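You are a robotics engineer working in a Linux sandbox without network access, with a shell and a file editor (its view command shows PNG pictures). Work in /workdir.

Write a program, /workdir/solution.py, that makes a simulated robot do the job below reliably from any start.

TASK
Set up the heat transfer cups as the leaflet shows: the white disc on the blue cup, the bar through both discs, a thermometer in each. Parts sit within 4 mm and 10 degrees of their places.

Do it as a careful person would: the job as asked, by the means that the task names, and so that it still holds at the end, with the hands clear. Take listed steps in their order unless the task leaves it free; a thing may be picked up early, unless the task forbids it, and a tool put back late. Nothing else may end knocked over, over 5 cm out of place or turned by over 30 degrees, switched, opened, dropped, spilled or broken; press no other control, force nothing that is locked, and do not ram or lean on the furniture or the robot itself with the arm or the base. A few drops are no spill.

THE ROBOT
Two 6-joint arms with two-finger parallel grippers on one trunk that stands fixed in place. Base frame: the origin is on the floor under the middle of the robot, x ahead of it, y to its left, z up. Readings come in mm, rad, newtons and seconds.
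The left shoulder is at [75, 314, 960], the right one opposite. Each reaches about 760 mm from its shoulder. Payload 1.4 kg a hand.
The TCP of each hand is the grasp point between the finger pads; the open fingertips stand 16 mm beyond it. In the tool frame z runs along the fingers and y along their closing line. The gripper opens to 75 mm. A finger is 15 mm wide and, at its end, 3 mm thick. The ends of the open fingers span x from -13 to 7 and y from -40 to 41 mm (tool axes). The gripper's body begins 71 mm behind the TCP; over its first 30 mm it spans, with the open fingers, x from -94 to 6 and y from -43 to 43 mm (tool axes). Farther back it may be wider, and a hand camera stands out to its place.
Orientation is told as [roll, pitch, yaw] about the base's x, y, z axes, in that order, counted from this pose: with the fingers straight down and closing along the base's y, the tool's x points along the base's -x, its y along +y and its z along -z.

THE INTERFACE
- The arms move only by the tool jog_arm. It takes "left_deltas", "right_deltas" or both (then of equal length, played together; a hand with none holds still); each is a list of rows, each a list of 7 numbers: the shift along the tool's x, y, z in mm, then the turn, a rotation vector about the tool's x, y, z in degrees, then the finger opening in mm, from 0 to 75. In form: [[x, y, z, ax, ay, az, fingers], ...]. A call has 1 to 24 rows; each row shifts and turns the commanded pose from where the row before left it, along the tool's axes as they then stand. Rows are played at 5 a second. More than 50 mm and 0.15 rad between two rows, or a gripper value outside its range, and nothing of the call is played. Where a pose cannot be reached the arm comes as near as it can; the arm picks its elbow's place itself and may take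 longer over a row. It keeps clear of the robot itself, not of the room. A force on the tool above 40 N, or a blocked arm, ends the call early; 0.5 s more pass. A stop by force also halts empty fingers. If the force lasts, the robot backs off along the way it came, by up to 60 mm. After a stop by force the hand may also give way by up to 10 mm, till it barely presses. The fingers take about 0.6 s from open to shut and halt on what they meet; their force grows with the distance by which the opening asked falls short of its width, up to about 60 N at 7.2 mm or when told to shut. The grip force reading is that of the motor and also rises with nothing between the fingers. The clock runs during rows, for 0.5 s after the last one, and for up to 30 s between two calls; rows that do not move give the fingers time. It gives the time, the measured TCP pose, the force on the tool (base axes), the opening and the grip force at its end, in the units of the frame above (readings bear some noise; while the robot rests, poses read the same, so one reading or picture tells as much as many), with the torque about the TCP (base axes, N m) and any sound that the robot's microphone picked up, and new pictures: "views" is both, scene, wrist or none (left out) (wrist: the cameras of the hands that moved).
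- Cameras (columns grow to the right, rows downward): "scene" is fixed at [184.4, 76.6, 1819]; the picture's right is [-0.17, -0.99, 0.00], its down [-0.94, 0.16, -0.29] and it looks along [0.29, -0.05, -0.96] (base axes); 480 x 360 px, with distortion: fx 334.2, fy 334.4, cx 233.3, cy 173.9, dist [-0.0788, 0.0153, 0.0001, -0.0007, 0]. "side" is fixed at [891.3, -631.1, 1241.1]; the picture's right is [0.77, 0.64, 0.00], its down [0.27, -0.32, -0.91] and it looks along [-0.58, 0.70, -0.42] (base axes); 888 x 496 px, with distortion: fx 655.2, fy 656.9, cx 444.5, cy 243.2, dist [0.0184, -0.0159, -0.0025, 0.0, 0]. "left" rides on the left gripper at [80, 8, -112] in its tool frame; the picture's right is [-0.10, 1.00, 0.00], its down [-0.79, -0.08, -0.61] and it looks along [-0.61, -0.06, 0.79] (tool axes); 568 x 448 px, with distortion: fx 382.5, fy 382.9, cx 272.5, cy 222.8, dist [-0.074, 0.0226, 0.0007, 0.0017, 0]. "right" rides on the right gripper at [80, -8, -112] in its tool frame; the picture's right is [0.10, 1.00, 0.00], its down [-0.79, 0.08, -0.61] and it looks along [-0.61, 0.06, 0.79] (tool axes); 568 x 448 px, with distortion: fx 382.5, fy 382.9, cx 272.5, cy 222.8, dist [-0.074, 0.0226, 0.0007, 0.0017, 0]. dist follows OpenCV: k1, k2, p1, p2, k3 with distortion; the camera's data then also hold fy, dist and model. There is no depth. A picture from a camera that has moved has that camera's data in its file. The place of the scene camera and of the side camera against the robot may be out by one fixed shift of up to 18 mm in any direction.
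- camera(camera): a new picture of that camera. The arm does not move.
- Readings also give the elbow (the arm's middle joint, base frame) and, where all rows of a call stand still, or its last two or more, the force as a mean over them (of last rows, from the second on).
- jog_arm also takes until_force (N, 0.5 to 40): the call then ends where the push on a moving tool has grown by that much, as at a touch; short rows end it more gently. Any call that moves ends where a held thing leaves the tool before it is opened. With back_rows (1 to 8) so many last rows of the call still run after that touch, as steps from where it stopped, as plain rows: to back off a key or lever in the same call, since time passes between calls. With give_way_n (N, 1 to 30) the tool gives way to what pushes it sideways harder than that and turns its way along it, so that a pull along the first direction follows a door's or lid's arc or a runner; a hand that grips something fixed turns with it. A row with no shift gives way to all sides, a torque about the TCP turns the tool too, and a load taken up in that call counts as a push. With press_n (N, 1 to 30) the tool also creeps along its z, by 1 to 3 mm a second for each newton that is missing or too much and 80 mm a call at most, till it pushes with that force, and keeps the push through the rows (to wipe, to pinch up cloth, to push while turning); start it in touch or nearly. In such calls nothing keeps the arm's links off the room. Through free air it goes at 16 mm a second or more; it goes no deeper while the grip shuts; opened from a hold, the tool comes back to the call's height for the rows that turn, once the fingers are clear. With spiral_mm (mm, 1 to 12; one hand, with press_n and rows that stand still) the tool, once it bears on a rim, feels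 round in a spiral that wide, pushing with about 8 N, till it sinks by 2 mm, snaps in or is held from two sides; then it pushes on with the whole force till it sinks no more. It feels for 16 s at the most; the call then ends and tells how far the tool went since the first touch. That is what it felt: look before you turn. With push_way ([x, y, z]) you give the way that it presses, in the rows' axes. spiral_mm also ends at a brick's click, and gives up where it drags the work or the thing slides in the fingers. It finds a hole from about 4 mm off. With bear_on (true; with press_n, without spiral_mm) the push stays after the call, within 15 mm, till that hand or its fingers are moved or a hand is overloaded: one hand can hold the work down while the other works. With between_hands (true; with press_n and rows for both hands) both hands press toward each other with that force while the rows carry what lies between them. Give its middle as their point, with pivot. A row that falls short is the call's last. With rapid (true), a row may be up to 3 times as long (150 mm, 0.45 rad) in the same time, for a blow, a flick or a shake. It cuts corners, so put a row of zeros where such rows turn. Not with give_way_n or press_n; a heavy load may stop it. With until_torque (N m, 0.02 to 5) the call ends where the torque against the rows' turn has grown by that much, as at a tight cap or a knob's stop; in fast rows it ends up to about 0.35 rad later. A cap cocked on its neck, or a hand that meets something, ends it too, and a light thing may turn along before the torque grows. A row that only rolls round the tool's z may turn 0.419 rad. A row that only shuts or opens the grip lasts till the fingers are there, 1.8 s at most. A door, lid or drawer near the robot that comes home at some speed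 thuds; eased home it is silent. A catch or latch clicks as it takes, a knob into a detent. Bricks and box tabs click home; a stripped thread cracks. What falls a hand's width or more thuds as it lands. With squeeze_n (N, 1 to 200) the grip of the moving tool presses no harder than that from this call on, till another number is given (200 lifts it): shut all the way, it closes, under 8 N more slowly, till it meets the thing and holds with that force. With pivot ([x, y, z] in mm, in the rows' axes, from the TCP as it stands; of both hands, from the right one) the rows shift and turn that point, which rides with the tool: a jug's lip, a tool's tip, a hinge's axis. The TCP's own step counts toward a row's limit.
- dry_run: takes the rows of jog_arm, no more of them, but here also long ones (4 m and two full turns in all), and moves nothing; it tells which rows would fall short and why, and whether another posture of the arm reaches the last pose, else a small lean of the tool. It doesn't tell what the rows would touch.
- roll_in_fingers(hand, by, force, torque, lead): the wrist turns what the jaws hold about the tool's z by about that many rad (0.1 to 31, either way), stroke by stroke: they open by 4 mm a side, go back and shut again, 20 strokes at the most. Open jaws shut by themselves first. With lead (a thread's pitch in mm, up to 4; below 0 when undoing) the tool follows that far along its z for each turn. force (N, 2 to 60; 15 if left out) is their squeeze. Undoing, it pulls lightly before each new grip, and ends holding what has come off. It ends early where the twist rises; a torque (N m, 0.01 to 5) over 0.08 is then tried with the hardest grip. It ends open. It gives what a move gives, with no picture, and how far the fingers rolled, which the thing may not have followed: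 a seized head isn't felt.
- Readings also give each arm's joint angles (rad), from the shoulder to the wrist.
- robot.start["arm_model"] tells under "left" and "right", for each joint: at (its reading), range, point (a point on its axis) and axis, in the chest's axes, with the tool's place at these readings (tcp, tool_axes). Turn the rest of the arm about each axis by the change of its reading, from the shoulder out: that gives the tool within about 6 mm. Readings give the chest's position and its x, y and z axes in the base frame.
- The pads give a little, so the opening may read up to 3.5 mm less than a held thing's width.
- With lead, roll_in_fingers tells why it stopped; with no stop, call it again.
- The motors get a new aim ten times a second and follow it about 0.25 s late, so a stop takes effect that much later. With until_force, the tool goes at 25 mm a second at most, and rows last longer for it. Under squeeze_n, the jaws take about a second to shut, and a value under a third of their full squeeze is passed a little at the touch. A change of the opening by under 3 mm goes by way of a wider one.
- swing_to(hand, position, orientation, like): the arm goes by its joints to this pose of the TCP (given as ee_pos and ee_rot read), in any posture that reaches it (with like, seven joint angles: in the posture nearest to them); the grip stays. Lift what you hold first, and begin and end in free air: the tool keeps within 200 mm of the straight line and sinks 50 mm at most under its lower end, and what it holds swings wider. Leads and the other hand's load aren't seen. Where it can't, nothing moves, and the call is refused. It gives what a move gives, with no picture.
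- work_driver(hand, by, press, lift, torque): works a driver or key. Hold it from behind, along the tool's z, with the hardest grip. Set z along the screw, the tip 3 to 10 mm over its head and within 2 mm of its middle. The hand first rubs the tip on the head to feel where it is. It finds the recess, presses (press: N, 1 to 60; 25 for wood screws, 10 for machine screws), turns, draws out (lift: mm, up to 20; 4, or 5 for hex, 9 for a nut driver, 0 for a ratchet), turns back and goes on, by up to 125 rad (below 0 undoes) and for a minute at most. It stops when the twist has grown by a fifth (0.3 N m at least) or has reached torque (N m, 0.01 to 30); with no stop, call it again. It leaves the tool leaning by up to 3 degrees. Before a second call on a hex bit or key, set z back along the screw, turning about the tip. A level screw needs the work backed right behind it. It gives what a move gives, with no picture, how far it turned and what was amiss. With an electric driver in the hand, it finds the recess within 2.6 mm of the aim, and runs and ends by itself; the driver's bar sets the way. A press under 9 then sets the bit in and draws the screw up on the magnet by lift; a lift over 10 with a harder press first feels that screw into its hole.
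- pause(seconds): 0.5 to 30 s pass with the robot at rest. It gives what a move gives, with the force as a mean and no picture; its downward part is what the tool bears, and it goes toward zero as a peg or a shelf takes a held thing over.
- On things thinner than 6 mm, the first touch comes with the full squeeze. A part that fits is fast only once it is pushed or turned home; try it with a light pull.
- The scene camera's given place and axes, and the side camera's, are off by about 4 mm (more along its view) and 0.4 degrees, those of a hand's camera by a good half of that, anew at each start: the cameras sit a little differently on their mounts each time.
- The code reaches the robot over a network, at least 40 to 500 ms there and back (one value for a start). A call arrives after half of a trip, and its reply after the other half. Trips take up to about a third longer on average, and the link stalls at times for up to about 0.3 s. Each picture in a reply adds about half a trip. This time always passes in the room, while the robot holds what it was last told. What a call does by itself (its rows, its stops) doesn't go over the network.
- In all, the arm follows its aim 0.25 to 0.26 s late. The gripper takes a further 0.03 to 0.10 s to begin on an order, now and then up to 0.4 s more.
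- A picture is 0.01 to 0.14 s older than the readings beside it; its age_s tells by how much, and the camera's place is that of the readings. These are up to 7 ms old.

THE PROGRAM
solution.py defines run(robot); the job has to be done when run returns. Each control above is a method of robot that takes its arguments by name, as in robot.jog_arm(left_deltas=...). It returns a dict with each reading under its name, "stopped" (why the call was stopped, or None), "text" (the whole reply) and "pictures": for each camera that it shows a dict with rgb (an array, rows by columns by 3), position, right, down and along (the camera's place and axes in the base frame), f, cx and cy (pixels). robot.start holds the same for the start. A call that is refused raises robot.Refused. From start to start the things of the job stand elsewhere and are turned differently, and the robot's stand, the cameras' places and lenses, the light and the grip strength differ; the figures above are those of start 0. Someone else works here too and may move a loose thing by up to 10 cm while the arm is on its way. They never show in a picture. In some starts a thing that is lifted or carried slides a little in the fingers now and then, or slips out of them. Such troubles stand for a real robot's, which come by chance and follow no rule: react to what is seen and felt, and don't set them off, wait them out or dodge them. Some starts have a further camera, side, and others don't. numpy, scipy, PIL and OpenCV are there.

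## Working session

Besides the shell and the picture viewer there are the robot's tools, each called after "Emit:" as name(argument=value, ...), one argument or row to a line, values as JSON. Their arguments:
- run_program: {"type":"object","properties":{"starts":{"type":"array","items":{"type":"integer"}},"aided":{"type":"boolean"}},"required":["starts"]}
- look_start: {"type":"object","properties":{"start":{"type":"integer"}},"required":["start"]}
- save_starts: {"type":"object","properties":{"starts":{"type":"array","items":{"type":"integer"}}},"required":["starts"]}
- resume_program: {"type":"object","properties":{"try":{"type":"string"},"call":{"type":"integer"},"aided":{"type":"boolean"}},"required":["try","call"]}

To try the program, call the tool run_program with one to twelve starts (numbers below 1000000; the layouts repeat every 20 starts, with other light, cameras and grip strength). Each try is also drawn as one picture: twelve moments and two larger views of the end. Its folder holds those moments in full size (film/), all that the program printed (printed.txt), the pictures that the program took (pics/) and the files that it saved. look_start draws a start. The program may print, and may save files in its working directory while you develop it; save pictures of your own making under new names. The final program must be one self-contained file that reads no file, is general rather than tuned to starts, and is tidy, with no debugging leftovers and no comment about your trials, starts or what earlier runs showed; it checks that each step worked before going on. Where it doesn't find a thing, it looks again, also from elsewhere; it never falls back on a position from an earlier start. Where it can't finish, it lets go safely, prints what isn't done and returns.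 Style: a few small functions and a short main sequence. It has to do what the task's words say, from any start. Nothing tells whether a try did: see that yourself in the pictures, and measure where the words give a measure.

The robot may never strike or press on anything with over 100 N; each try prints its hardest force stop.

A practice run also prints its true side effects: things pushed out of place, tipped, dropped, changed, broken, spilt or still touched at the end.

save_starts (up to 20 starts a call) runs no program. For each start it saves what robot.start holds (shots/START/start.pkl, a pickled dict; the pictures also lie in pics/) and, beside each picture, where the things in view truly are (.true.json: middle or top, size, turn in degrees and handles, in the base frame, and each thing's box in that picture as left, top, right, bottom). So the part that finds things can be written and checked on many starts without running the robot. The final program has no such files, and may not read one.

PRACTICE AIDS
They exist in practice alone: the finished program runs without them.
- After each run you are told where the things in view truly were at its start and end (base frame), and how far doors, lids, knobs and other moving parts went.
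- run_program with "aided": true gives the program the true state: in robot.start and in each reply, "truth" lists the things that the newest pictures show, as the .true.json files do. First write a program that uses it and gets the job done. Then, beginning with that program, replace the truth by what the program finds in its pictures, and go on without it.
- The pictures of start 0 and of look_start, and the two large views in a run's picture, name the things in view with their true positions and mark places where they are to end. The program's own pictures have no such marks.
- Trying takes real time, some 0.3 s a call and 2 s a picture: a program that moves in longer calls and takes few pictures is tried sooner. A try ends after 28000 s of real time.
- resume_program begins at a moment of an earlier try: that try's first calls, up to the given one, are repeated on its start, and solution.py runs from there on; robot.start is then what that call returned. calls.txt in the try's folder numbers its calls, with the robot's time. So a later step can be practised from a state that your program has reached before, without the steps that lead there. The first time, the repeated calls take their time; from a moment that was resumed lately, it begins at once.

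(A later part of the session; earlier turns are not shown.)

```bash
cd /workdir && cat runs/018_start85/log.txt | cut -c1-220 | tail -80
```

```text
   truth [([105.0, 719.0, 877.0], 120.0, 50), ([588.0, 393.0, 770.0], 142.0, 90)]
pic 44 c120 t430 left 
pic  slot black disc 6 0.95/0.82
pic 45 c123 t441 left [0.80 s1] hol 0.95/83 | NO[0.52 s2] blc 0.92/20 | [0.71 s4] bli 0.87/76 | [0.73 s0] bli 0.88/77 | [0.75 s0] sle 0.85/107 | [0.66 s4] whc 0.99/32
  seek sleeve 0 [450. 250. 770.] az 0 tilt 0; 0 [450. 250. 770.] az 0 tilt 90; 0 [450. 250. 778.] az 0 tilt 0;
   truth [([399.0, 310.0, 909.0], 34.0, 61), ([588.0, 393.0, 770.0], 142.0, 90)]
pic 46 c123 t441 left 
pic  slot white disc 354 0.98/0.67
pic 47 c128 t462 right [0.69 s1] sta 0.86/99,bar 0.62/86 | [0.77 s2] blo 0.94/109,the 0.69/41,the 0.75/116 | [0.77 s0] whi 0.89/90 | [0.77 s0] whi 0.89/90
  seek sleeve 16 [ 434.2 -273.5  770. ] az -83 tilt 90; 15 [ 471.1 -266.   769.9] az -174 tilt 90; 19 [ 474.8 -265.2  765.6] az -173 tilt 90;
   truth [([107.0, 568.0, 1023.0], 177.0, 45), ([588.0, 393.0, 770.0], 142.0, 90)]
pic 48 c128 t462 right 
pic 49 c134 t495 left [0.87 s3] hol 0.95/194 | [0.78 s0] sle 0.89/105
  seek sleeve 0 [300.   0. 770.] az 0 tilt 0; 0 [300.   0. 770.] az 0 tilt 90; 0 [300.   0. 778.] az 0 tilt 0;
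   truth [([263.0, 71.0, 907.0], 23.0, 61), ([588.0, 393.0, 770.0], 142.0, 90)]
pic 50 c134 t495 left 
pic  slot white disc 0 0.96/0.63
pic 51 c136 t502 left [0.82 s2] hol 0.90/164 | [0.55 s1] bar 0.75/44 | [0.70 s4] blc 0.79/155 | [0.78 s1] whi 0.90/110 | [0.79 s0] whi 0.90/110 | [0.78 s0] sle 0.89/106
  seek sleeve 0 [600.   0. 770.] az 0 tilt 0; 0 [600.   0. 770.] az 0 tilt 90; 0 [600.   0. 778.] az 0 tilt 0;
   truth [([467.0, 67.0, 862.0], 62.0, 38), ([588.0, 393.0, 770.0], 142.0, 90)]
pic 52 c136 t502 left 
pic  slot black disc 12 0.38/0.32
pic 53 c139 t515 left [0.61 s0] bli 0.92/30 | [0.61 s4] bli 0.91/32 | [0.77 s0] sle 0.88/106 | [0.81 s4] whc 0.97/87
  seek sleeve 0 [280. 420. 770.] az 0 tilt 0; 0 [280. 420. 770.] az 0 tilt 90; 0 [280. 420. 778.] az 0 tilt 0;
   truth [([255.0, 327.0, 910.0], 167.0, 61), ([588.0, 393.0, 770.0], 142.0, 90)]
pic 54 c139 t515 left 
pic 55 c144 t533 right [0.82 s0] blo 0.91/96,the 0.91/42
  seek sleeve 13 [ 210.8 -431.   770.1] az -178 tilt 90; 9 [ 207.1 -401.9  770. ] az 7 tilt 90; 25 [ 208.3 -359.2  801. ] az -89 tilt 90;
   truth [([109.0, 568.0, 1016.0], 176.0, 47), ([588.0, 393.0, 770.0], 142.0, 90)]
pic 56 c144 t533 right [0.72 s0] sle 0.98/42
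pic 57 c146 t544 right [0.67 s6] sle 0.97/38
  mouth sleeve 106 0.3163234172354843 0.3163234172354843
pic 58 c152 t567 left [0.77 s4] hol 0.85/190 | [0.75 s0] sle 0.86/106
pic 59 c156 t574 left [0.73 s1] hol 0.77/239 | [0.75 s0] sle 0.85/106
   trim [1.8 0.7]
pic 60 c158 t578 left [0.72 s5] hol 0.79/239 | [0.73 s0] sle 0.83/105
   trim [0.8]
  hover c158 xyz [ 3.9 -2.5 21.6] rot [-0.4 -1.1 -0. ] sd 0.57 point [-4.4  0.1  1.8]
    lower 18.6 xyz [ 2.4 -1.7 18. ] rot [-0.2 -0.7 -0. ] F [-0.7  1.2  1.3]
    lower 15.0 xyz [ 1.4 -0.9 14.5] rot [-0.1 -0.3  0.1] F [0.2 0.5 0.5]
    lower 11.5 xyz [ 0.9 -1.2 13.5] rot [-0.1 -0.3  0.2] F [-1.9  0.9  2.2]
    lower 8.5 xyz [ 0.8 -1.2 13.2] rot [-0.2 -0.2  0.3] F [-2.2  0.1  3.6]
    lower 5.5 xyz [ 0.8 -0.3 12.6] rot [ 0.1 -0.4  0.8] F [-2.6  0.7  3.9]
    lower 2.5 xyz [ 0.3 -0.4 11.9] rot [ 0.7 -0.3  1. ] F [-5.5  2.9  6.7]
    lower -0.5 xyz [-1.8  0.1  3.2] rot [1.5 0.4 1. ] F [-0.8  0.7  0.7]
    lower -2.0 xyz [0.7 1.  2.1] rot [ 0.6 -0.5  0.5] F [-2.3 -0.3  5. ]
pic 61 c170 t605 left [0.87 s3] hol 0.96/190,sle 0.80/50
PLACED sleeve xyz [-0.3 -0.6  0.5] rot [-0.2  0.6  0.5] at [472.4 127.4 750.1]
   truth [([468.0, 118.0, 780.0], [750.0, 810.0], 114.0, 0), ([588.0, 393.0, 770.0], [730.0, 810.0], 142.0, 90)]
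=== STEP 1 after call 170 t 605 real 787
TROUBLE c175 the right arm stopped: out of reach @ ['locate:1409', 'inspect:1328', 'travel:74', 'travel:1167', 'follow:1107', 'play:1097']
TROUBLE c176 the right arm stopped: out of reach @ ['locate:1409', 'inspect:1328', 'travel:74', 'travel:1167', 'follow:1107', 'play:1097']
TROUBLE c177 the right arm stopped: out of reach @ ['locate:1409', 'inspect:1328', 'travel:74', 'travel:1167', 'follow:1107', 'play:1097']
TROUBLE c178 the right arm stopped: out of reach @ ['locate:1409', 'inspect:1328', 'travel:74', 'travel:1167', 'follow:1107', 'play:1097']
Traceback (most recent call last):
  File "/workdir/devrun.py", line 86, in run
    S['step']=i; fit_part(bench,*steps[i])
                 ~~~~~~~~^^^^^^^^^^^^^^^^^
  File "/workdir/core.py", line 1890, in fit_part
    locate(bench, part)
    ~~~~~~^^^^^^^^^^^^^
  File "/workdir/core.py", line 1409, in locate
    picture, seen = inspect(bench, hand, thing, unlike(tried))
                    ~~~~~~~^^^^^^^^^^^^^^^^^^^^^^^^^^^^^^^^^^^
  File "/workdir/core.py", line 1328, in inspect
    arm.travel(view)
    ~~~~~~~~~~^^^^^^
  File "/workdir/devrun.py", line 74, in travel
    _travel(self,goal)
    ~~~~~~~^^^^^^^^^^^
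  File "/workdir/core.py", line 1167, in travel
    return self.follow(path, rest=4)
           ~~~~~~~~~~~^^^^^^^^^^^^^^
  File "/workdir/core.py", line 1107, in follow
    self.play(commands, rest)
    ~~~~~~~~~^^^^^^^^^^^^^^^^
  File "/workdir/core.py", line 1097, in play
    raise Trouble("the %s arm stopped: %s" % (self.side, self.reply["stopped"] or "out of reach"))
core.Trouble: the right arm stopped: out of reach
```

```bash
cd /workdir && cat src/a_geom.py src/b_shapes.py src/c_parts.py
```

```text
"""Sets up the heat transfer cups as the leaflet shows, guided by the hand cameras."""
from itertools import chain

import cv2
import numpy as np
from scipy.linalg import block_diag
from scipy.spatial import ConvexHull
from scipy.spatial.transform import Rotation

X, Y, Z = np.eye(3)
DEG = np.pi / 180
TABLE = 740.0
SIDES = ("left", "right")


class Trouble(Exception):
    """A step did not work out."""


# ---------------------------------------------------------------- poses

def rot(vector):
    return Rotation.from_rotvec(vector).as_matrix()


def rotvec(matrix):
    return Rotation.from_matrix(matrix[..., :3, :3]).as_rotvec()


def pose(turn=np.eye(3), place=(0, 0, 0)):
    """4x4 pose(s) from rotation matrices and positions; both broadcast."""
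    place = np.asarray(place, float)
    out = np.zeros(np.broadcast_shapes(turn.shape[:-2], place.shape[:-1]) + (4, 4))
    out[..., :3, :3], out[..., :3, 3], out[..., 3, 3] = turn, place, 1
    return out


def about(axis, angle):
    angle = np.asarray(angle, float)
    return rot(angle.reshape(-1, 1) * axis).reshape(angle.shape + (3, 3))


def upright(x, y, z, yaw=0.0):
    return pose(about(Z, yaw), np.stack(np.broadcast_arrays(x, y, z), -1))


def shifted(frame, shift):
    return pose(place=shift) @ frame


def inv(frame):
    return np.linalg.inv(frame)


def apply(frame, points):
    return points @ np.swapaxes(frame[..., :3, :3], -1, -2) + frame[..., None, :3, 3]


def unit(vector):
    return vector / np.maximum(np.linalg.norm(vector, axis=-1, keepdims=True), 1e-9)


def wrap(angle):
    return (angle + np.pi) % (2 * np.pi) - np.pi


def yaw_of(frame):
    return np.arctan2(frame[1, 0], frame[0, 0])


def tilt_of(frame):
    return np.arccos(np.clip(frame[2, 2], -1, 1))


def twisted(frame, twist):
    return frame @ pose(rot(twist[3:]), twist[:3])


def adjoint(frame):
    """Carries a twist (shift, turn) given in the frame into the frame's parent."""
    turn, lever = frame[:3, :3], np.cross(frame[:3, 3], frame[:3, :3].T).T
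    return np.block([[turn, lever], [np.zeros((3, 3)), turn]])


def between(start, end, count):
    """Evenly spaced poses after start, up to end."""
    shares = np.arange(1, count + 1)[:, None] / count
    return pose(start[:3, :3] @ rot(shares * rotvec(inv(start) @ end)), start[:3, 3] + shares * (end - start)[:3, 3])


def spread(shift, turn):
    """Standard deviations of a twist from mm and degrees, each one number or three."""
    return np.r_[np.ones(3) * shift, np.ones(3) * turn * DEG]


def standing(shift, turn):
    """The doubt about a thing that rests on the table."""
    return spread((shift, shift, 0.3), (0.1, 0.1, turn))


# ---------------------------------------------------------------- the arms

BASES = {"left": np.array([60.0, 300, 960]), "right": np.array([60.0, -300, 960])}
LIMITS = np.array([[-2.5, 2.5], [-1.536, 2.059], [0.28, 3.054], [-1.536, 1.536],
                   [-1.536, 1.536], [-2.059, 2.059]])
SHOULDER, UPPER, FORE, WRIST, PALM = 20.0, 264.0, np.array([245.0, 0, 60]), 74.0, np.array([44.0, 0, 166.3])
FINGERS_DOWN = np.diag([-1.0, 1, -1])


def links(side, q):
    """Poses of the six joints' links and of the tool."""
    q = np.moveaxis(np.asarray(q), -1, 0)
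    steps = [pose(about(Z, q[0]), BASES[side]), pose(about(Y, q[1]), SHOULDER * X),
             pose(about(Y, q[2] - np.pi / 2), UPPER * Z), pose(about(Y, q[3]), FORE),
             pose(about(Z, q[4]), WRIST * X), pose(about(Y, np.pi / 2) @ about(Z, q[5])), pose(place=PALM)]
    for i in range(1, 7):
        steps[i] = steps[i - 1] @ steps[i]
    return steps


def forward(side, q):
    return links(side, q)[-1]


def joint_twists(side, q):
    """The base-frame twist that each joint causes, as columns."""
    return np.array([adjoint(link)[:, axis] for link, axis in zip(links(side, q), (5, 4, 4, 4, 5, 5))]).T


def inverse(side, tool):
    """Joint angles for tool pose(s); NaN where the arm is too short."""
    x, y, z = (tool[..., :3, i] for i in range(3))
    wrist = tool[..., :3, 3] - PALM[0] * x - PALM[2] * z - BASES[side]
    heading = np.arctan2(wrist[..., 1], wrist[..., 0])
    c, s = np.cos(heading), np.sin(heading)
    dip = wrap(np.arctan2(-z[..., 2], z[..., 0] * c + z[..., 1] * s) - np.pi / 2) + np.pi / 2
    out = np.hypot(wrist[..., 0], wrist[..., 1]) - SHOULDER - WRIST * np.cos(dip)
    up, fore = wrist[..., 2] + WRIST * np.sin(dip), np.linalg.norm(FORE)
    cosine = (out ** 2 + up ** 2 - UPPER ** 2 - fore ** 2) / (2 * UPPER * fore)
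    bend = np.where(cosine < 1.03, np.arccos(np.clip(cosine, -1, 1)), np.nan)
    shoulder = np.arctan2(out, up) - np.arctan2(fore * np.sin(bend), UPPER + fore * np.cos(bend))
    elbow = bend + np.arctan2(FORE[2], FORE[0])
    under = -np.stack([np.sin(dip) * c, np.sin(dip) * s, np.cos(dip)], -1)
    swing = np.arcsin(np.clip(z[..., 1] * c - z[..., 0] * s, -1, 1))
    roll = np.arctan2(-(under * y).sum(-1), (under * x).sum(-1))
    return np.stack([heading, shoulder, elbow, dip + np.pi / 2 - shoulder - elbow, swing, roll], -1)


def read_joints(reply, side):
    turn = Rotation.from_euler("xyz", reply[side + "_ee_rot"]).as_matrix()
    return inverse(side, pose(turn @ FINGERS_DOWN, reply[side + "_ee_pos"]))


def slack(q):
    """How far the joints are from their nearest limit (negative when out of reach)."""
    return np.nan_to_num(np.minimum(q - LIMITS[:, 0], LIMITS[:, 1] - q), nan=-1.0).min(-1)


def hand_turn(yaw, pitch, roll=0.0):
    """The tool's axes: from fingers down, leaning forward by pitch and sideways by roll."""
    return about(Z, yaw) @ about(X, roll) @ about(Y, -np.asarray(pitch)) @ FINGERS_DOWN


# ---------------------------------------------------------------- shapes

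# How an edge looks from outside to inside: weights of brightness and of red minus blue.
ANY, LIGHT, DARK, WOOD, BLUE = (0, 0), (1, 0), (-1, 0), (0, 1), (0, -1)
FACETS = 18


def convex(corners):
    """Face planes (n, d) of a convex solid, repeated to a common number."""
    planes = np.unique(ConvexHull(corners).equations.round(5), axis=0)
    return np.resize(planes, (FACETS, 4))


def edge_rows(points, along, inward, look):
    return np.hstack([np.broadcast_to(a, (len(points), n))
                      for a, n in ((points, 3), (along, 3), (inward, 3), (look, 2))])


def moved_edges(frame, edges):
    return np.hstack([apply(frame, edges[:, :3]), edges[:, 3:6] @ frame[:3, :3].T, edges[:, 6:9] @ frame[:3, :3].T, edges[:, 9:]])


def line(start, end, step):
    count = max(2, int(np.linalg.norm(end - start) / step))
    return start + np.outer((np.arange(count) + 0.5) / count, end - start)


def circle(axis, radius, step):
    """Unit vectors all round an axis."""
    angle = np.linspace(0, 2 * np.pi, max(12, int(2 * np.pi * radius / step)), endpoint=False)
    first = unit(np.cross(axis, Y))
    return np.outer(np.cos(angle), first) + np.outer(np.sin(angle), np.cross(axis, first))


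def corner_edges(points, cap, wall, eye, looks):
    """Edges where a cap and a wall meet; looks: of the cap's outline, the wall's and the crease."""
    sight = eye - points
    cap, wall = np.broadcast_to(cap, points.shape), np.broadcast_to(wall, points.shape)
    sees_cap, sees_wall = (sight * cap).sum(1) > 0, (sight * wall).sum(1) > 0
    cases = (sees_cap & ~sees_wall, -wall), (sees_wall & ~sees_cap, -cap), (sees_cap & sees_wall, -wall)
    return [edge_rows(points, np.cross(cap, wall), inward, look)[seen]
            for (seen, inward), look in zip(cases, looks) if look is not None]


class Tube:
    """A solid cylinder from start to end; caps: the looks of its two rims, which are rounded by bevel."""

    def __init__(self, start, end, radius, look=None, caps=((), ()), bevel=0.0):
        self.start, self.end, self.radius = np.array(start, float), np.array(end, float), radius
        self.axis, self.look, self.caps, self.bevel = unit(self.end - self.start), look, caps, bevel
        rim = (radius - bevel) * circle(self.axis, 16.5, 2 * np.pi)
        self.corners = np.vstack([self.start + rim, self.end + rim])

    def edges(self, eye, step):
        radial, rows = circle(self.axis, self.radius, step), []
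        for centre, cap, looks in zip((self.start, self.end), (-self.axis, self.axis), self.caps):
            rows += corner_edges(centre + self.radius * radial - self.bevel * (radial + cap), cap, radial, eye, looks)
        away = eye - self.start - self.axis * ((eye - self.start) @ self.axis)
        graze = np.arccos(min(1.0, self.radius / np.linalg.norm(away)))
        for sign in (1, -1) if self.look is not None else ():
            out = rot(sign * graze * self.axis) @ unit(away)
            rows.append(edge_rows(line(self.start, self.end, step) + self.radius * out, self.axis, -out, self.look))
        return rows


class Box:
    """A solid box between two corners; caps: its ends that have edges; crease: the look of the top against the walls."""

    def __init__(self, low, high, look=None, crease=None, caps=(Z, -Z)):
        self.centre, self.half = np.add(low, high) / 2, np.subtract(high, low) / 2
        self.look, self.crease, self.caps = look, crease, caps
        self.corners = self.centre + self.half * (2 * np.indices((2, 2, 2)).reshape(3, -1)[::-1].T - 1)

    def edges(self, eye, step):
        rows = []
        for cap, wall in [(c, w) for c in self.caps for w in (X, -X, Y, -Y)] + [(c, w) for c in (X, -X) for w in (Y, -Y)]:
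            middle, half = self.centre + self.half * (cap + wall), self.half * np.cross(cap, wall)
            looks = self.look, self.look, self.crease if cap[2] > 0 else None
            rows += corner_edges(line(middle - half, middle + half, step), cap, wall, eye, looks)
        return rows


class Mouth:
    """A round (size: radius) or oblong (size: half sides) opening in a top face, with a chamfer."""
    corners = None

    def __init__(self, centre, size, chamfer, look=DARK):
        self.centre, self.size, self.chamfer, self.look = np.array(centre, float), size, chamfer, look

    def edges(self, eye, step):
        if eye[2] < self.centre[2] + 0.25 * np.linalg.norm(eye - self.centre):
            return []
        if np.isscalar(self.size):
            outs = circle(Z, self.size, step / 2 if self.size < 10 else step)
            points = self.centre + self.size * outs
        else:
            half = np.r_[self.size, 0]
            sides = [(line(-half * along, half * along, step / 2) + half * out, out) for out, along in ((X, Y), (-X, Y), (Y, X), (-Y, X))]
            points, outs = self.centre + np.vstack([p for p, _ in sides]), np.vstack([0 * p + out for p, out in sides])
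        seeming = np.minimum(((eye - points) * outs).sum(1, keepdims=True) / (eye - points)[:, 2:], 1)
        return [edge_rows(points + self.chamfer * seeming * outs, np.cross(Z, outs), -outs, self.look)]


class Placed:
    """A shape under an affine map."""

    def __init__(self, shape, matrix):
        self.shape, self.matrix, self.corners = shape, matrix, apply(matrix, shape.corners)

    def edges(self, eye, step):
        return [moved_edges(self.matrix, rows) for rows in self.shape.edges(apply(inv(self.matrix), eye[None])[0], step)]


class Sheet:
    """A leaning sheet with these four corners; the room beneath it counts as solid."""

    def __init__(self, outline, look):
        self.outline, self.look = np.array(outline, float), look
        self.corners = np.vstack([self.outline, self.outline * (1, 1, 0)])

    def edges(self, eye, step):
        return [edge_rows(line(start, end, step), unit(end - start), unit(self.outline.mean(0) - (start + end) / 2), self.look)
                for start, end in zip(self.outline, np.roll(self.outline, 1, axis=0))]


# ---------------------------------------------------------------- the kit, each thing from the middle of its foot

WELLS = np.array([(-55, 0, 24), (55, 0, 24)])
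SLOT, HOLE = np.array([9, 0, 19]), np.array([-10, 0, 19])
LEG, BLOCK_HOLE, RACK_FLOOR, CUP_FLOOR = 46, 32, 8, 82.6


def disc_shape(look, crease):
    return [Tube(7.85 * Z, 19 * Z, 28.9, look, ((None, look), (look, None, crease)), 0.15),
            Tube(1.3 * Z, 7.85 * Z, 19.7, None, ((None, ANY), ())), Mouth(SLOT, (3.2, 8.75), 0.7), Mouth(HOLE, 3.8, 0.7)]


def bar_shape():
    bend = Box((18.5, -8, -3.5), (23.5, 8, 3.5), ANY, caps=())
    side = [Box((LEG - 2.5, -8, 0), (LEG + 2.5, 8, 97.7), ANY, caps=(-Z,))]
    side += [Placed(bend, pose(about(Y, -angle * DEG), (LEG - 21, 0, 97.7))) for angle in (10, 30, 50)]
    wrapping = Tube(-30 * X, 30 * X, 13.3, ANY, ((ANY, ANY), (ANY, ANY)), 0.8)
    return ([Placed(piece, upright(0, 0, 0, yaw)) for piece in side for yaw in (0, np.pi)]
            + [Placed(wrapping, pose(np.diag([1, 1, 0.74]), 118.7 * Z))])


SHAPES = {
    "holder": [Box((-110, -48.15, 2.7), (110, 48.15, 24), WOOD, LIGHT)] + [Mouth(well, 30.75, 2) for well in WELLS],
    "sleeve": [Tube(0 * Z, 60 * Z, 30.05, ANY, ((None, ANY), (ANY, None, LIGHT))), Mouth(60 * Z, 25.6, 0)],
    "white cup": [Tube(0 * Z, 75 * Z, 24.6, LIGHT, ((None, LIGHT), (ANY, None, ANY)), 0.15), Mouth(75 * Z, 21.1, 0.8)],
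    "blue cup": [Tube(0 * Z, 75 * Z, 24.6, BLUE, ((None, BLUE), (BLUE,)), 0.15), Mouth(75 * Z, 22.2, 0, WOOD)],
    "white disc": disc_shape(LIGHT, LIGHT),
    "black disc": disc_shape(DARK, None),
    "bar": bar_shape(),
    "thermometer": [Tube(10 * Z, 199 * Z, 3.65, ANY, ((), (ANY, ANY))), Tube(0 * Z, 10 * Z, 2.5, WOOD, ((WOOD, WOOD), ())),
                    Tube(151 * Z, 161 * Z, 7.3, DARK, ((DARK, DARK), (DARK, DARK)))],
    "stand": [Box((-62, -28, 0), (62, 28, 29.6), WOOD, LIGHT)],
    "block": [Box((-28, -55, 0), (28, 55, 44.7), WOOD, LIGHT)],
    "leaflet": [Sheet([(-210, -96, 2), (210, -96, 2), (210, 94, 265), (-210, 94, 265)], LIGHT)],
}
```

```bash
cd /workdir && cat src/g_room.py src/h_arm.py
```

```text
# ---------------------------------------------------------------- the room that an arm needs

# Balls that fill an arm, as link, x, y, z and radius; those of a finger are counted from its pad.
ARM_BALLS = np.array([(1, 0, 0, 150, 36), (1, 0, 0, 205, 38), (1, 0, 0, 264, 48)]
                     + [(2, x, 0, 60, 42) for x in (0, 60, 120, 180, 245)]
                     + [(3, 35, 0, 15, 42), (3, 74, 0, 55, 48), (4, 10, 0, 0, 42), (6, 45, 0, -120, 13)])
CAMERA_BALLS = {"left": (6, 89, 9, -124, 19), "right": (6, 89, -9, -124, 19)}
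PALM_BALLS = np.array([(6, -44, 0, -120, 40)] + [(6, x, y, -84, 25) for x in (-74, -44, -14) for y in (-32, 0, 32)])
FINGER_BALLS = np.array([(6, -9, 2, 12, 4), (6, 3, 2, 12, 4), (6, -8, 3, 1, 7), (6, 2, 3, 1, 7), (6, -6, 6, -15, 14),
                         (6, -10, 10, -36, 19), (6, -35, 8, -48, 18), (6, -8, 12, -60, 19), (6, -55, 8, -60, 17), (6, -82, 6, -62, 14)])
STAND_SOLIDS = solids_of([Box((-140, -435, 780), (166, 435, 858)), Tube((-60, 0, 850), (-60, 0, 1800), 35)]
                         + [Tube(base - 110 * Z, base + 35 * Z, 45) for base in BASES.values()])
BALL_FACES = unit(np.array([n for n in np.indices((3, 3, 3)).reshape(3, -1).T - 1.0 if 1 <= n @ n <= 2]))


def skin(parts):
    """Points spread over the outside of a thing."""
    halves = [np.split(part.corners, 2) for part in parts if part.corners is not None]
    return np.vstack([np.linspace(low, high, 2 + int(np.linalg.norm(high[0] - low[0]) / 30))[:, ::1 + len(low) // 8].reshape(-1, 3)
                      for low, high in halves])


def balls_of(side, opening, load=()):
    """The balls of a whole arm; load: points of what it holds, in the tool's frame."""
    fingers = [(FINGER_BALLS + (0, 0, opening / 2, 0, 0)) * (1, 1, sign, 1, 1) for sign in (1, -1)]
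    return np.vstack([ARM_BALLS, CAMERA_BALLS[side], PALM_BALLS, *fingers] + [(6, *point, 0) for point in load])


def ball_centres(side, angles, balls):
    frames = np.stack(links(side, angles), -3)[..., balls[:, 0].astype(int), :3, :]
    return np.einsum("...bij,bj->...bi", frames[..., :3], balls[:, 1:4]) + frames[..., 3]


def arm_solids(side, angles, opening):
    balls = np.vstack([ARM_BALLS, CAMERA_BALLS[side]])
    reach = ball_centres(side, angles, balls) @ BALL_FACES.T + balls[:, 4:]
    planes = np.dstack([np.broadcast_to(BALL_FACES, reach.shape + (3,)), -reach])
    return np.concatenate([moved_solids(forward(side, angles), hand_solids(opening)), planes])


def distance(points, solids):
    """How far points are at least from the nearest of the solids."""
    columns = np.c_[points.reshape(-1, 3), np.ones(points.size // 3)].T.astype(np.float32)
    gaps = np.full(columns.shape[1], 1e3, np.float32)
    for solid in solids.astype(np.float32):
        np.minimum(gaps, (solid @ columns).max(0), out=gaps)
    return gaps.reshape(points.shape[:-1])


def clearance(side, angles, balls, solids):
    """The least gap between the arm and the table or the solids, for each posture."""
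    centres = ball_centres(side, angles, balls)
    return (np.minimum(distance(centres, solids), centres[..., 2] - TABLE) - balls[:, 4]).min(-1)


def short_of(value, enough, scale):
    return (np.maximum(enough - value, 0) / scale) ** 2


def strain(angles):
    """A cost that grows near the joints' limits and is infinite beyond them."""
    room, elbow = slack(angles), np.nan_to_num(angles[..., 2])
    cost = short_of(room, 0.4, 0.2) + short_of(room, 0.16, 0.04) + short_of(elbow, 1, 0.4) + short_of(elbow, 0.65, 0.08) + short_of(-elbow, -2.3, 0.2)
    return np.where(room > 0.04, cost, np.inf)


def bent_paths(start, goal, bends, count):
    """Joint paths with two arches added to the straight one; they are slow at both ends."""
    share = (1 - np.cos(np.linspace(0, np.pi, count)))[:, None] / 2
    arch = np.sin(np.pi * share) ** 0.8
    return start + share * (goal - start) + arch * ((1 - share) * bends[..., None, 0, :] + share * bends[..., None, 1, :])


def find_path(side, start, goal, balls, solids, load, rng):
    """A short joint path that keeps well clear, and a load upright and low, by narrowing down random arches; None if none is found."""
    mean, sigma = np.zeros((2, 6)), np.array([0.25, 0.35, 0.35, 0.35, 0.25, 0.25]) * np.ones((2, 1))
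    least = min(20, clearance(side, np.array([start, goal]), balls, solids).min()) - 4
    best, margin = mean, min(0.06, slack(start), slack(goal)) - 1e-6
    for turn in range(15):
        bends = np.concatenate([[best], mean + sigma * rng.normal(size=(50 if turn else 0, 2, 6))])
        paths = bent_paths(start, goal, bends, 22)
        gaps = clearance(side, paths, balls, solids)
        steps = np.linalg.norm(np.diff(paths, axis=1) * (400, 450, 350, 200, 200, 100), axis=2)
        squeeze = short_of(gaps, 45, 12) + 50 * np.maximum(margin - slack(paths), 0)
        if load:
            places = forward(side, paths) @ load.local
            squeeze += np.minimum(120 * (1 - places[..., 2, 2]), 8) + (places[..., 2, 3] - TABLE) / 60
        costs = (steps * (1 + squeeze[:, 1:] + squeeze[:, :-1])).sum(1) + 200 * np.maximum(least + 3 - gaps, 0).sum(1)
        order = costs.argsort()
        best = bends[order[0]]
        if turn:
            mean, sigma = bends[order[:8]].mean(0), 0.4 * sigma + 0.6 * bends[order[:8]].std(0)
        path = bent_paths(start, goal, best, 60)
        done = turn > 10 or not load
        if done and clearance(side, path, balls, solids).min() >= (least if turn > 2 else 40) and slack(path).min() >= margin:
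            return bent_paths(start, goal, best, 4 + int(steps[order[0]].sum() / 22))[1:]


# ---------------------------------------------------------------- moving an arm

FRICTION = np.array([0.22, 1.25, 0.85, 0.58, 0.5, 0.58]) * DEG
JITTER = np.array([0.08, 0.12, 0.15, 0.13, 0.15, 0.15]) * DEG
WIGGLE = np.vstack([1.3 * circle(Z, 1, 1), np.zeros(3)])
JOINT_SETS = np.indices((2,) * 6).reshape(6, -1).T[1:]
PARKING = {side: inverse(side, pose(hand_turn(sign * 80 * DEG, 15 * DEG), (110, sign * 585, 1040))) for side, sign in zip(SIDES, (1, -1))}


class Arm(Hand):
    """Moves an arm by its joints and learns how far each trails its command in either direction."""

    def __init__(self, world, robot, side):
        super().__init__(world, side, np.full(6, 2.2 * DEG))
        self.world, self.robot, self.reply = world, robot, robot.start
        self.joints = self.command = read_joints(robot.start, side)
        self.lags, self.grip, self.load = np.array([-FRICTION, FRICTION]), 75.0, None
        mount = inv(self.pose()) @ camera_pose(robot.start["pictures"][side])
        self.camera = Frame(world, self, mount, spread(1.7, 0.25))

    def read(self, reply):
        joints = read_joints(reply, self.side)
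        travel = np.abs(joints - self.joints)
        drift = 0.12 * np.linalg.norm(travel) + 0.003 * np.minimum(travel / DEG, 1)
        self.world.loosen(self, np.sqrt(drift) * DEG)
        self.reply, self.joints, self.opening = reply, joints, max(reply[self.side + "_opening"], 0)

    def play(self, commands=(), rest=3, **options):
        """Sends joint commands as rows, followed by rows that stand still."""
        stops = np.array([self.command, *commands])
        steps = inv(forward(self.side, stops[:-1])) @ forward(self.side, stops[1:]) if len(commands) else []
        counts = [1 + int(max(np.linalg.norm(step[:3, 3]) / 44, np.linalg.norm(rotvec(step)) / 0.125)) for step in steps]
        aims = np.vstack([stops[:1]] + [np.linspace(a, b, n + 1)[1:] for a, b, n in zip(stops, stops[1:], counts)] + [stops[-1:]] * rest)
        for first in range(0, len(aims) - 1, 24):
            tools = forward(self.side, aims[first:first + 25])
            steps = inv(tools[:-1]) @ tools[1:]
            rows = np.c_[steps[:, :3, 3], rotvec(steps) / DEG, np.full(len(steps), self.grip)]
            self.read(self.robot.jog_arm(**{self.side + "_deltas": rows.tolist()}, **options))
            self.command = aims[first + len(rows)]
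            if self.reply["stopped"] or "as far as the arm can" in self.reply["text"]:
                self.command = self.joints
                raise Trouble("the %s arm stopped: %s" % (self.side, self.reply["stopped"] or "out of reach"))

    def follow(self, path, rest=3, free=True):
        """Follows true joint angles, leading each joint by its friction; free: nothing is touched."""
        lag, at, way, commands = self.command - self.joints, self.joints, np.zeros(6), []
        for goal in np.array(path) - self.offsets:
            moves = np.abs(goal - at) > 0.07 * DEG
            way, at = np.where(moves, np.sign(goal - at), way), np.where(moves, goal, at)
            lag = np.where(moves, np.where(way > 0, self.lags[1], self.lags[0]), lag)
            commands.append(at + lag)
        self.play(commands, rest)
        if free:
            error = np.abs(way) * np.clip(at - self.joints, -DEG, DEG)
            self.lags = self.lags + error * np.where([way < 0, way > 0], 0.6, 0.3)

    def reaches(self, tools):
        return slack(inverse(self.side, tools) - self.offsets) > 0.025

    def glide(self, goal, step=10, rest=3, free=True):
        """Moves the tool along a straight line."""
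        offset = inv(self.pose()) @ goal
        count = 2 + int(max(np.linalg.norm(offset[:3, 3]), 250 * np.linalg.norm(rotvec(offset))) / step)
        tools = between(self.pose(), goal, count)
        if not self.reaches(tools).all():
            raise Trouble("a place is out of the %s arm's reach" % self.side)
        self.follow(inverse(self.side, tools), rest, free)

    def rates(self, frame):
        """The twist that each joint gives to a frame on the tool, in that frame's axes."""
        return adjoint(inv(self.pose() @ frame)) @ joint_twists(self.side, self.angles())

    def trim(self, goal, frame, weights, tolerance, tries):
        """Corrects the pose of a frame on the tool; as joints stick and slip, as few as possible are turned.

        An error along the shoulder's own arc counts little. Gives the number of corrections."""
        for count in range(tries):
            offset, rates = inv(self.pose() @ frame) @ goal, self.rates(frame)
            arc, upward = unit(weights * rates[:, 1]), np.where(rates[2] < -20, -1, 1)
            metric = (np.eye(6) - 0.72 * np.outer(arc, arc)) * weights
            rates, miss = metric @ rates, metric @ np.r_[offset[:3, 3], rotvec(offset)]
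            dev("trim", self, miss)
            if np.linalg.norm(miss) < tolerance:
                return count
            sets = rates * JOINT_SETS[:, None]
            turns = np.linalg.solve(sets.swapaxes(1, 2) @ sets + 150 * np.eye(6), (miss @ sets)[..., None])[..., 0]
            best = np.argmin(((turns @ rates.T - miss) ** 2).sum(1) + 0.6 * ((sets * JITTER) ** 2).sum((1, 2)))
            end, run_up = self.angles() + turns[best], 0.6 * DEG * upward * JOINT_SETS[best]
            self.follow([end + run_up, end + run_up, end + run_up / 2, end], rest=1)
        return tries

    def sink(self, frame, depth, wiggle):
        """Lowers a frame on the tool by the shoulder alone; if asked, other joints wiggle it meanwhile."""
        rates = self.rates(frame)[:3]
        turns = (WIGGLE if wiggle else WIGGLE[-1:]) @ np.linalg.pinv(rates * (1, 0, 1, 1, 0, 0), 0.15).T
        self.follow(self.angles() + turns - np.eye(6)[1] * depth / rates[2, 1], rest=2, free=False)

    def relax(self):
        """Commands each joint to where it is, so that it neither pushes nor is about to slip."""
        self.play([self.joints + self.lags.mean(0)], rest=0)

    def balls(self):
        load = apply(self.load.local, skin(SHAPES[self.load.kind])) if self.load else ()
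        return balls_of(self.side, self.opening, load)

    def travel(self, goal):
        """Goes round all obstacles to these joint angles."""
        solids = self.world.solids(but=[self, self.load])
        for load in (self.load, self.load, None):
            path = find_path(self.side, self.angles(), goal, self.balls(), solids, load, self.world.rng)
            if path is not None:
                return self.follow(path, rest=4)
        raise Trouble("no free way for the %s arm" % self.side)

    def park(self):
        if np.abs(self.angles() - PARKING[self.side]).max() > 0.2:
            self.travel(PARKING[self.side])

    def fingers(self, opening, squeeze=30):
        self.grip = float(min(opening, 75))
        self.play(rest=6, squeeze_n=squeeze)

    def picture(self):
        self.play(rest=1, views="wrist")
        picture = Picture(self.reply["pictures"][self.side], self.camera)
        picture.cover(moved_solids(self.pose(), hand_solids(self.opening)))
        return picture
```

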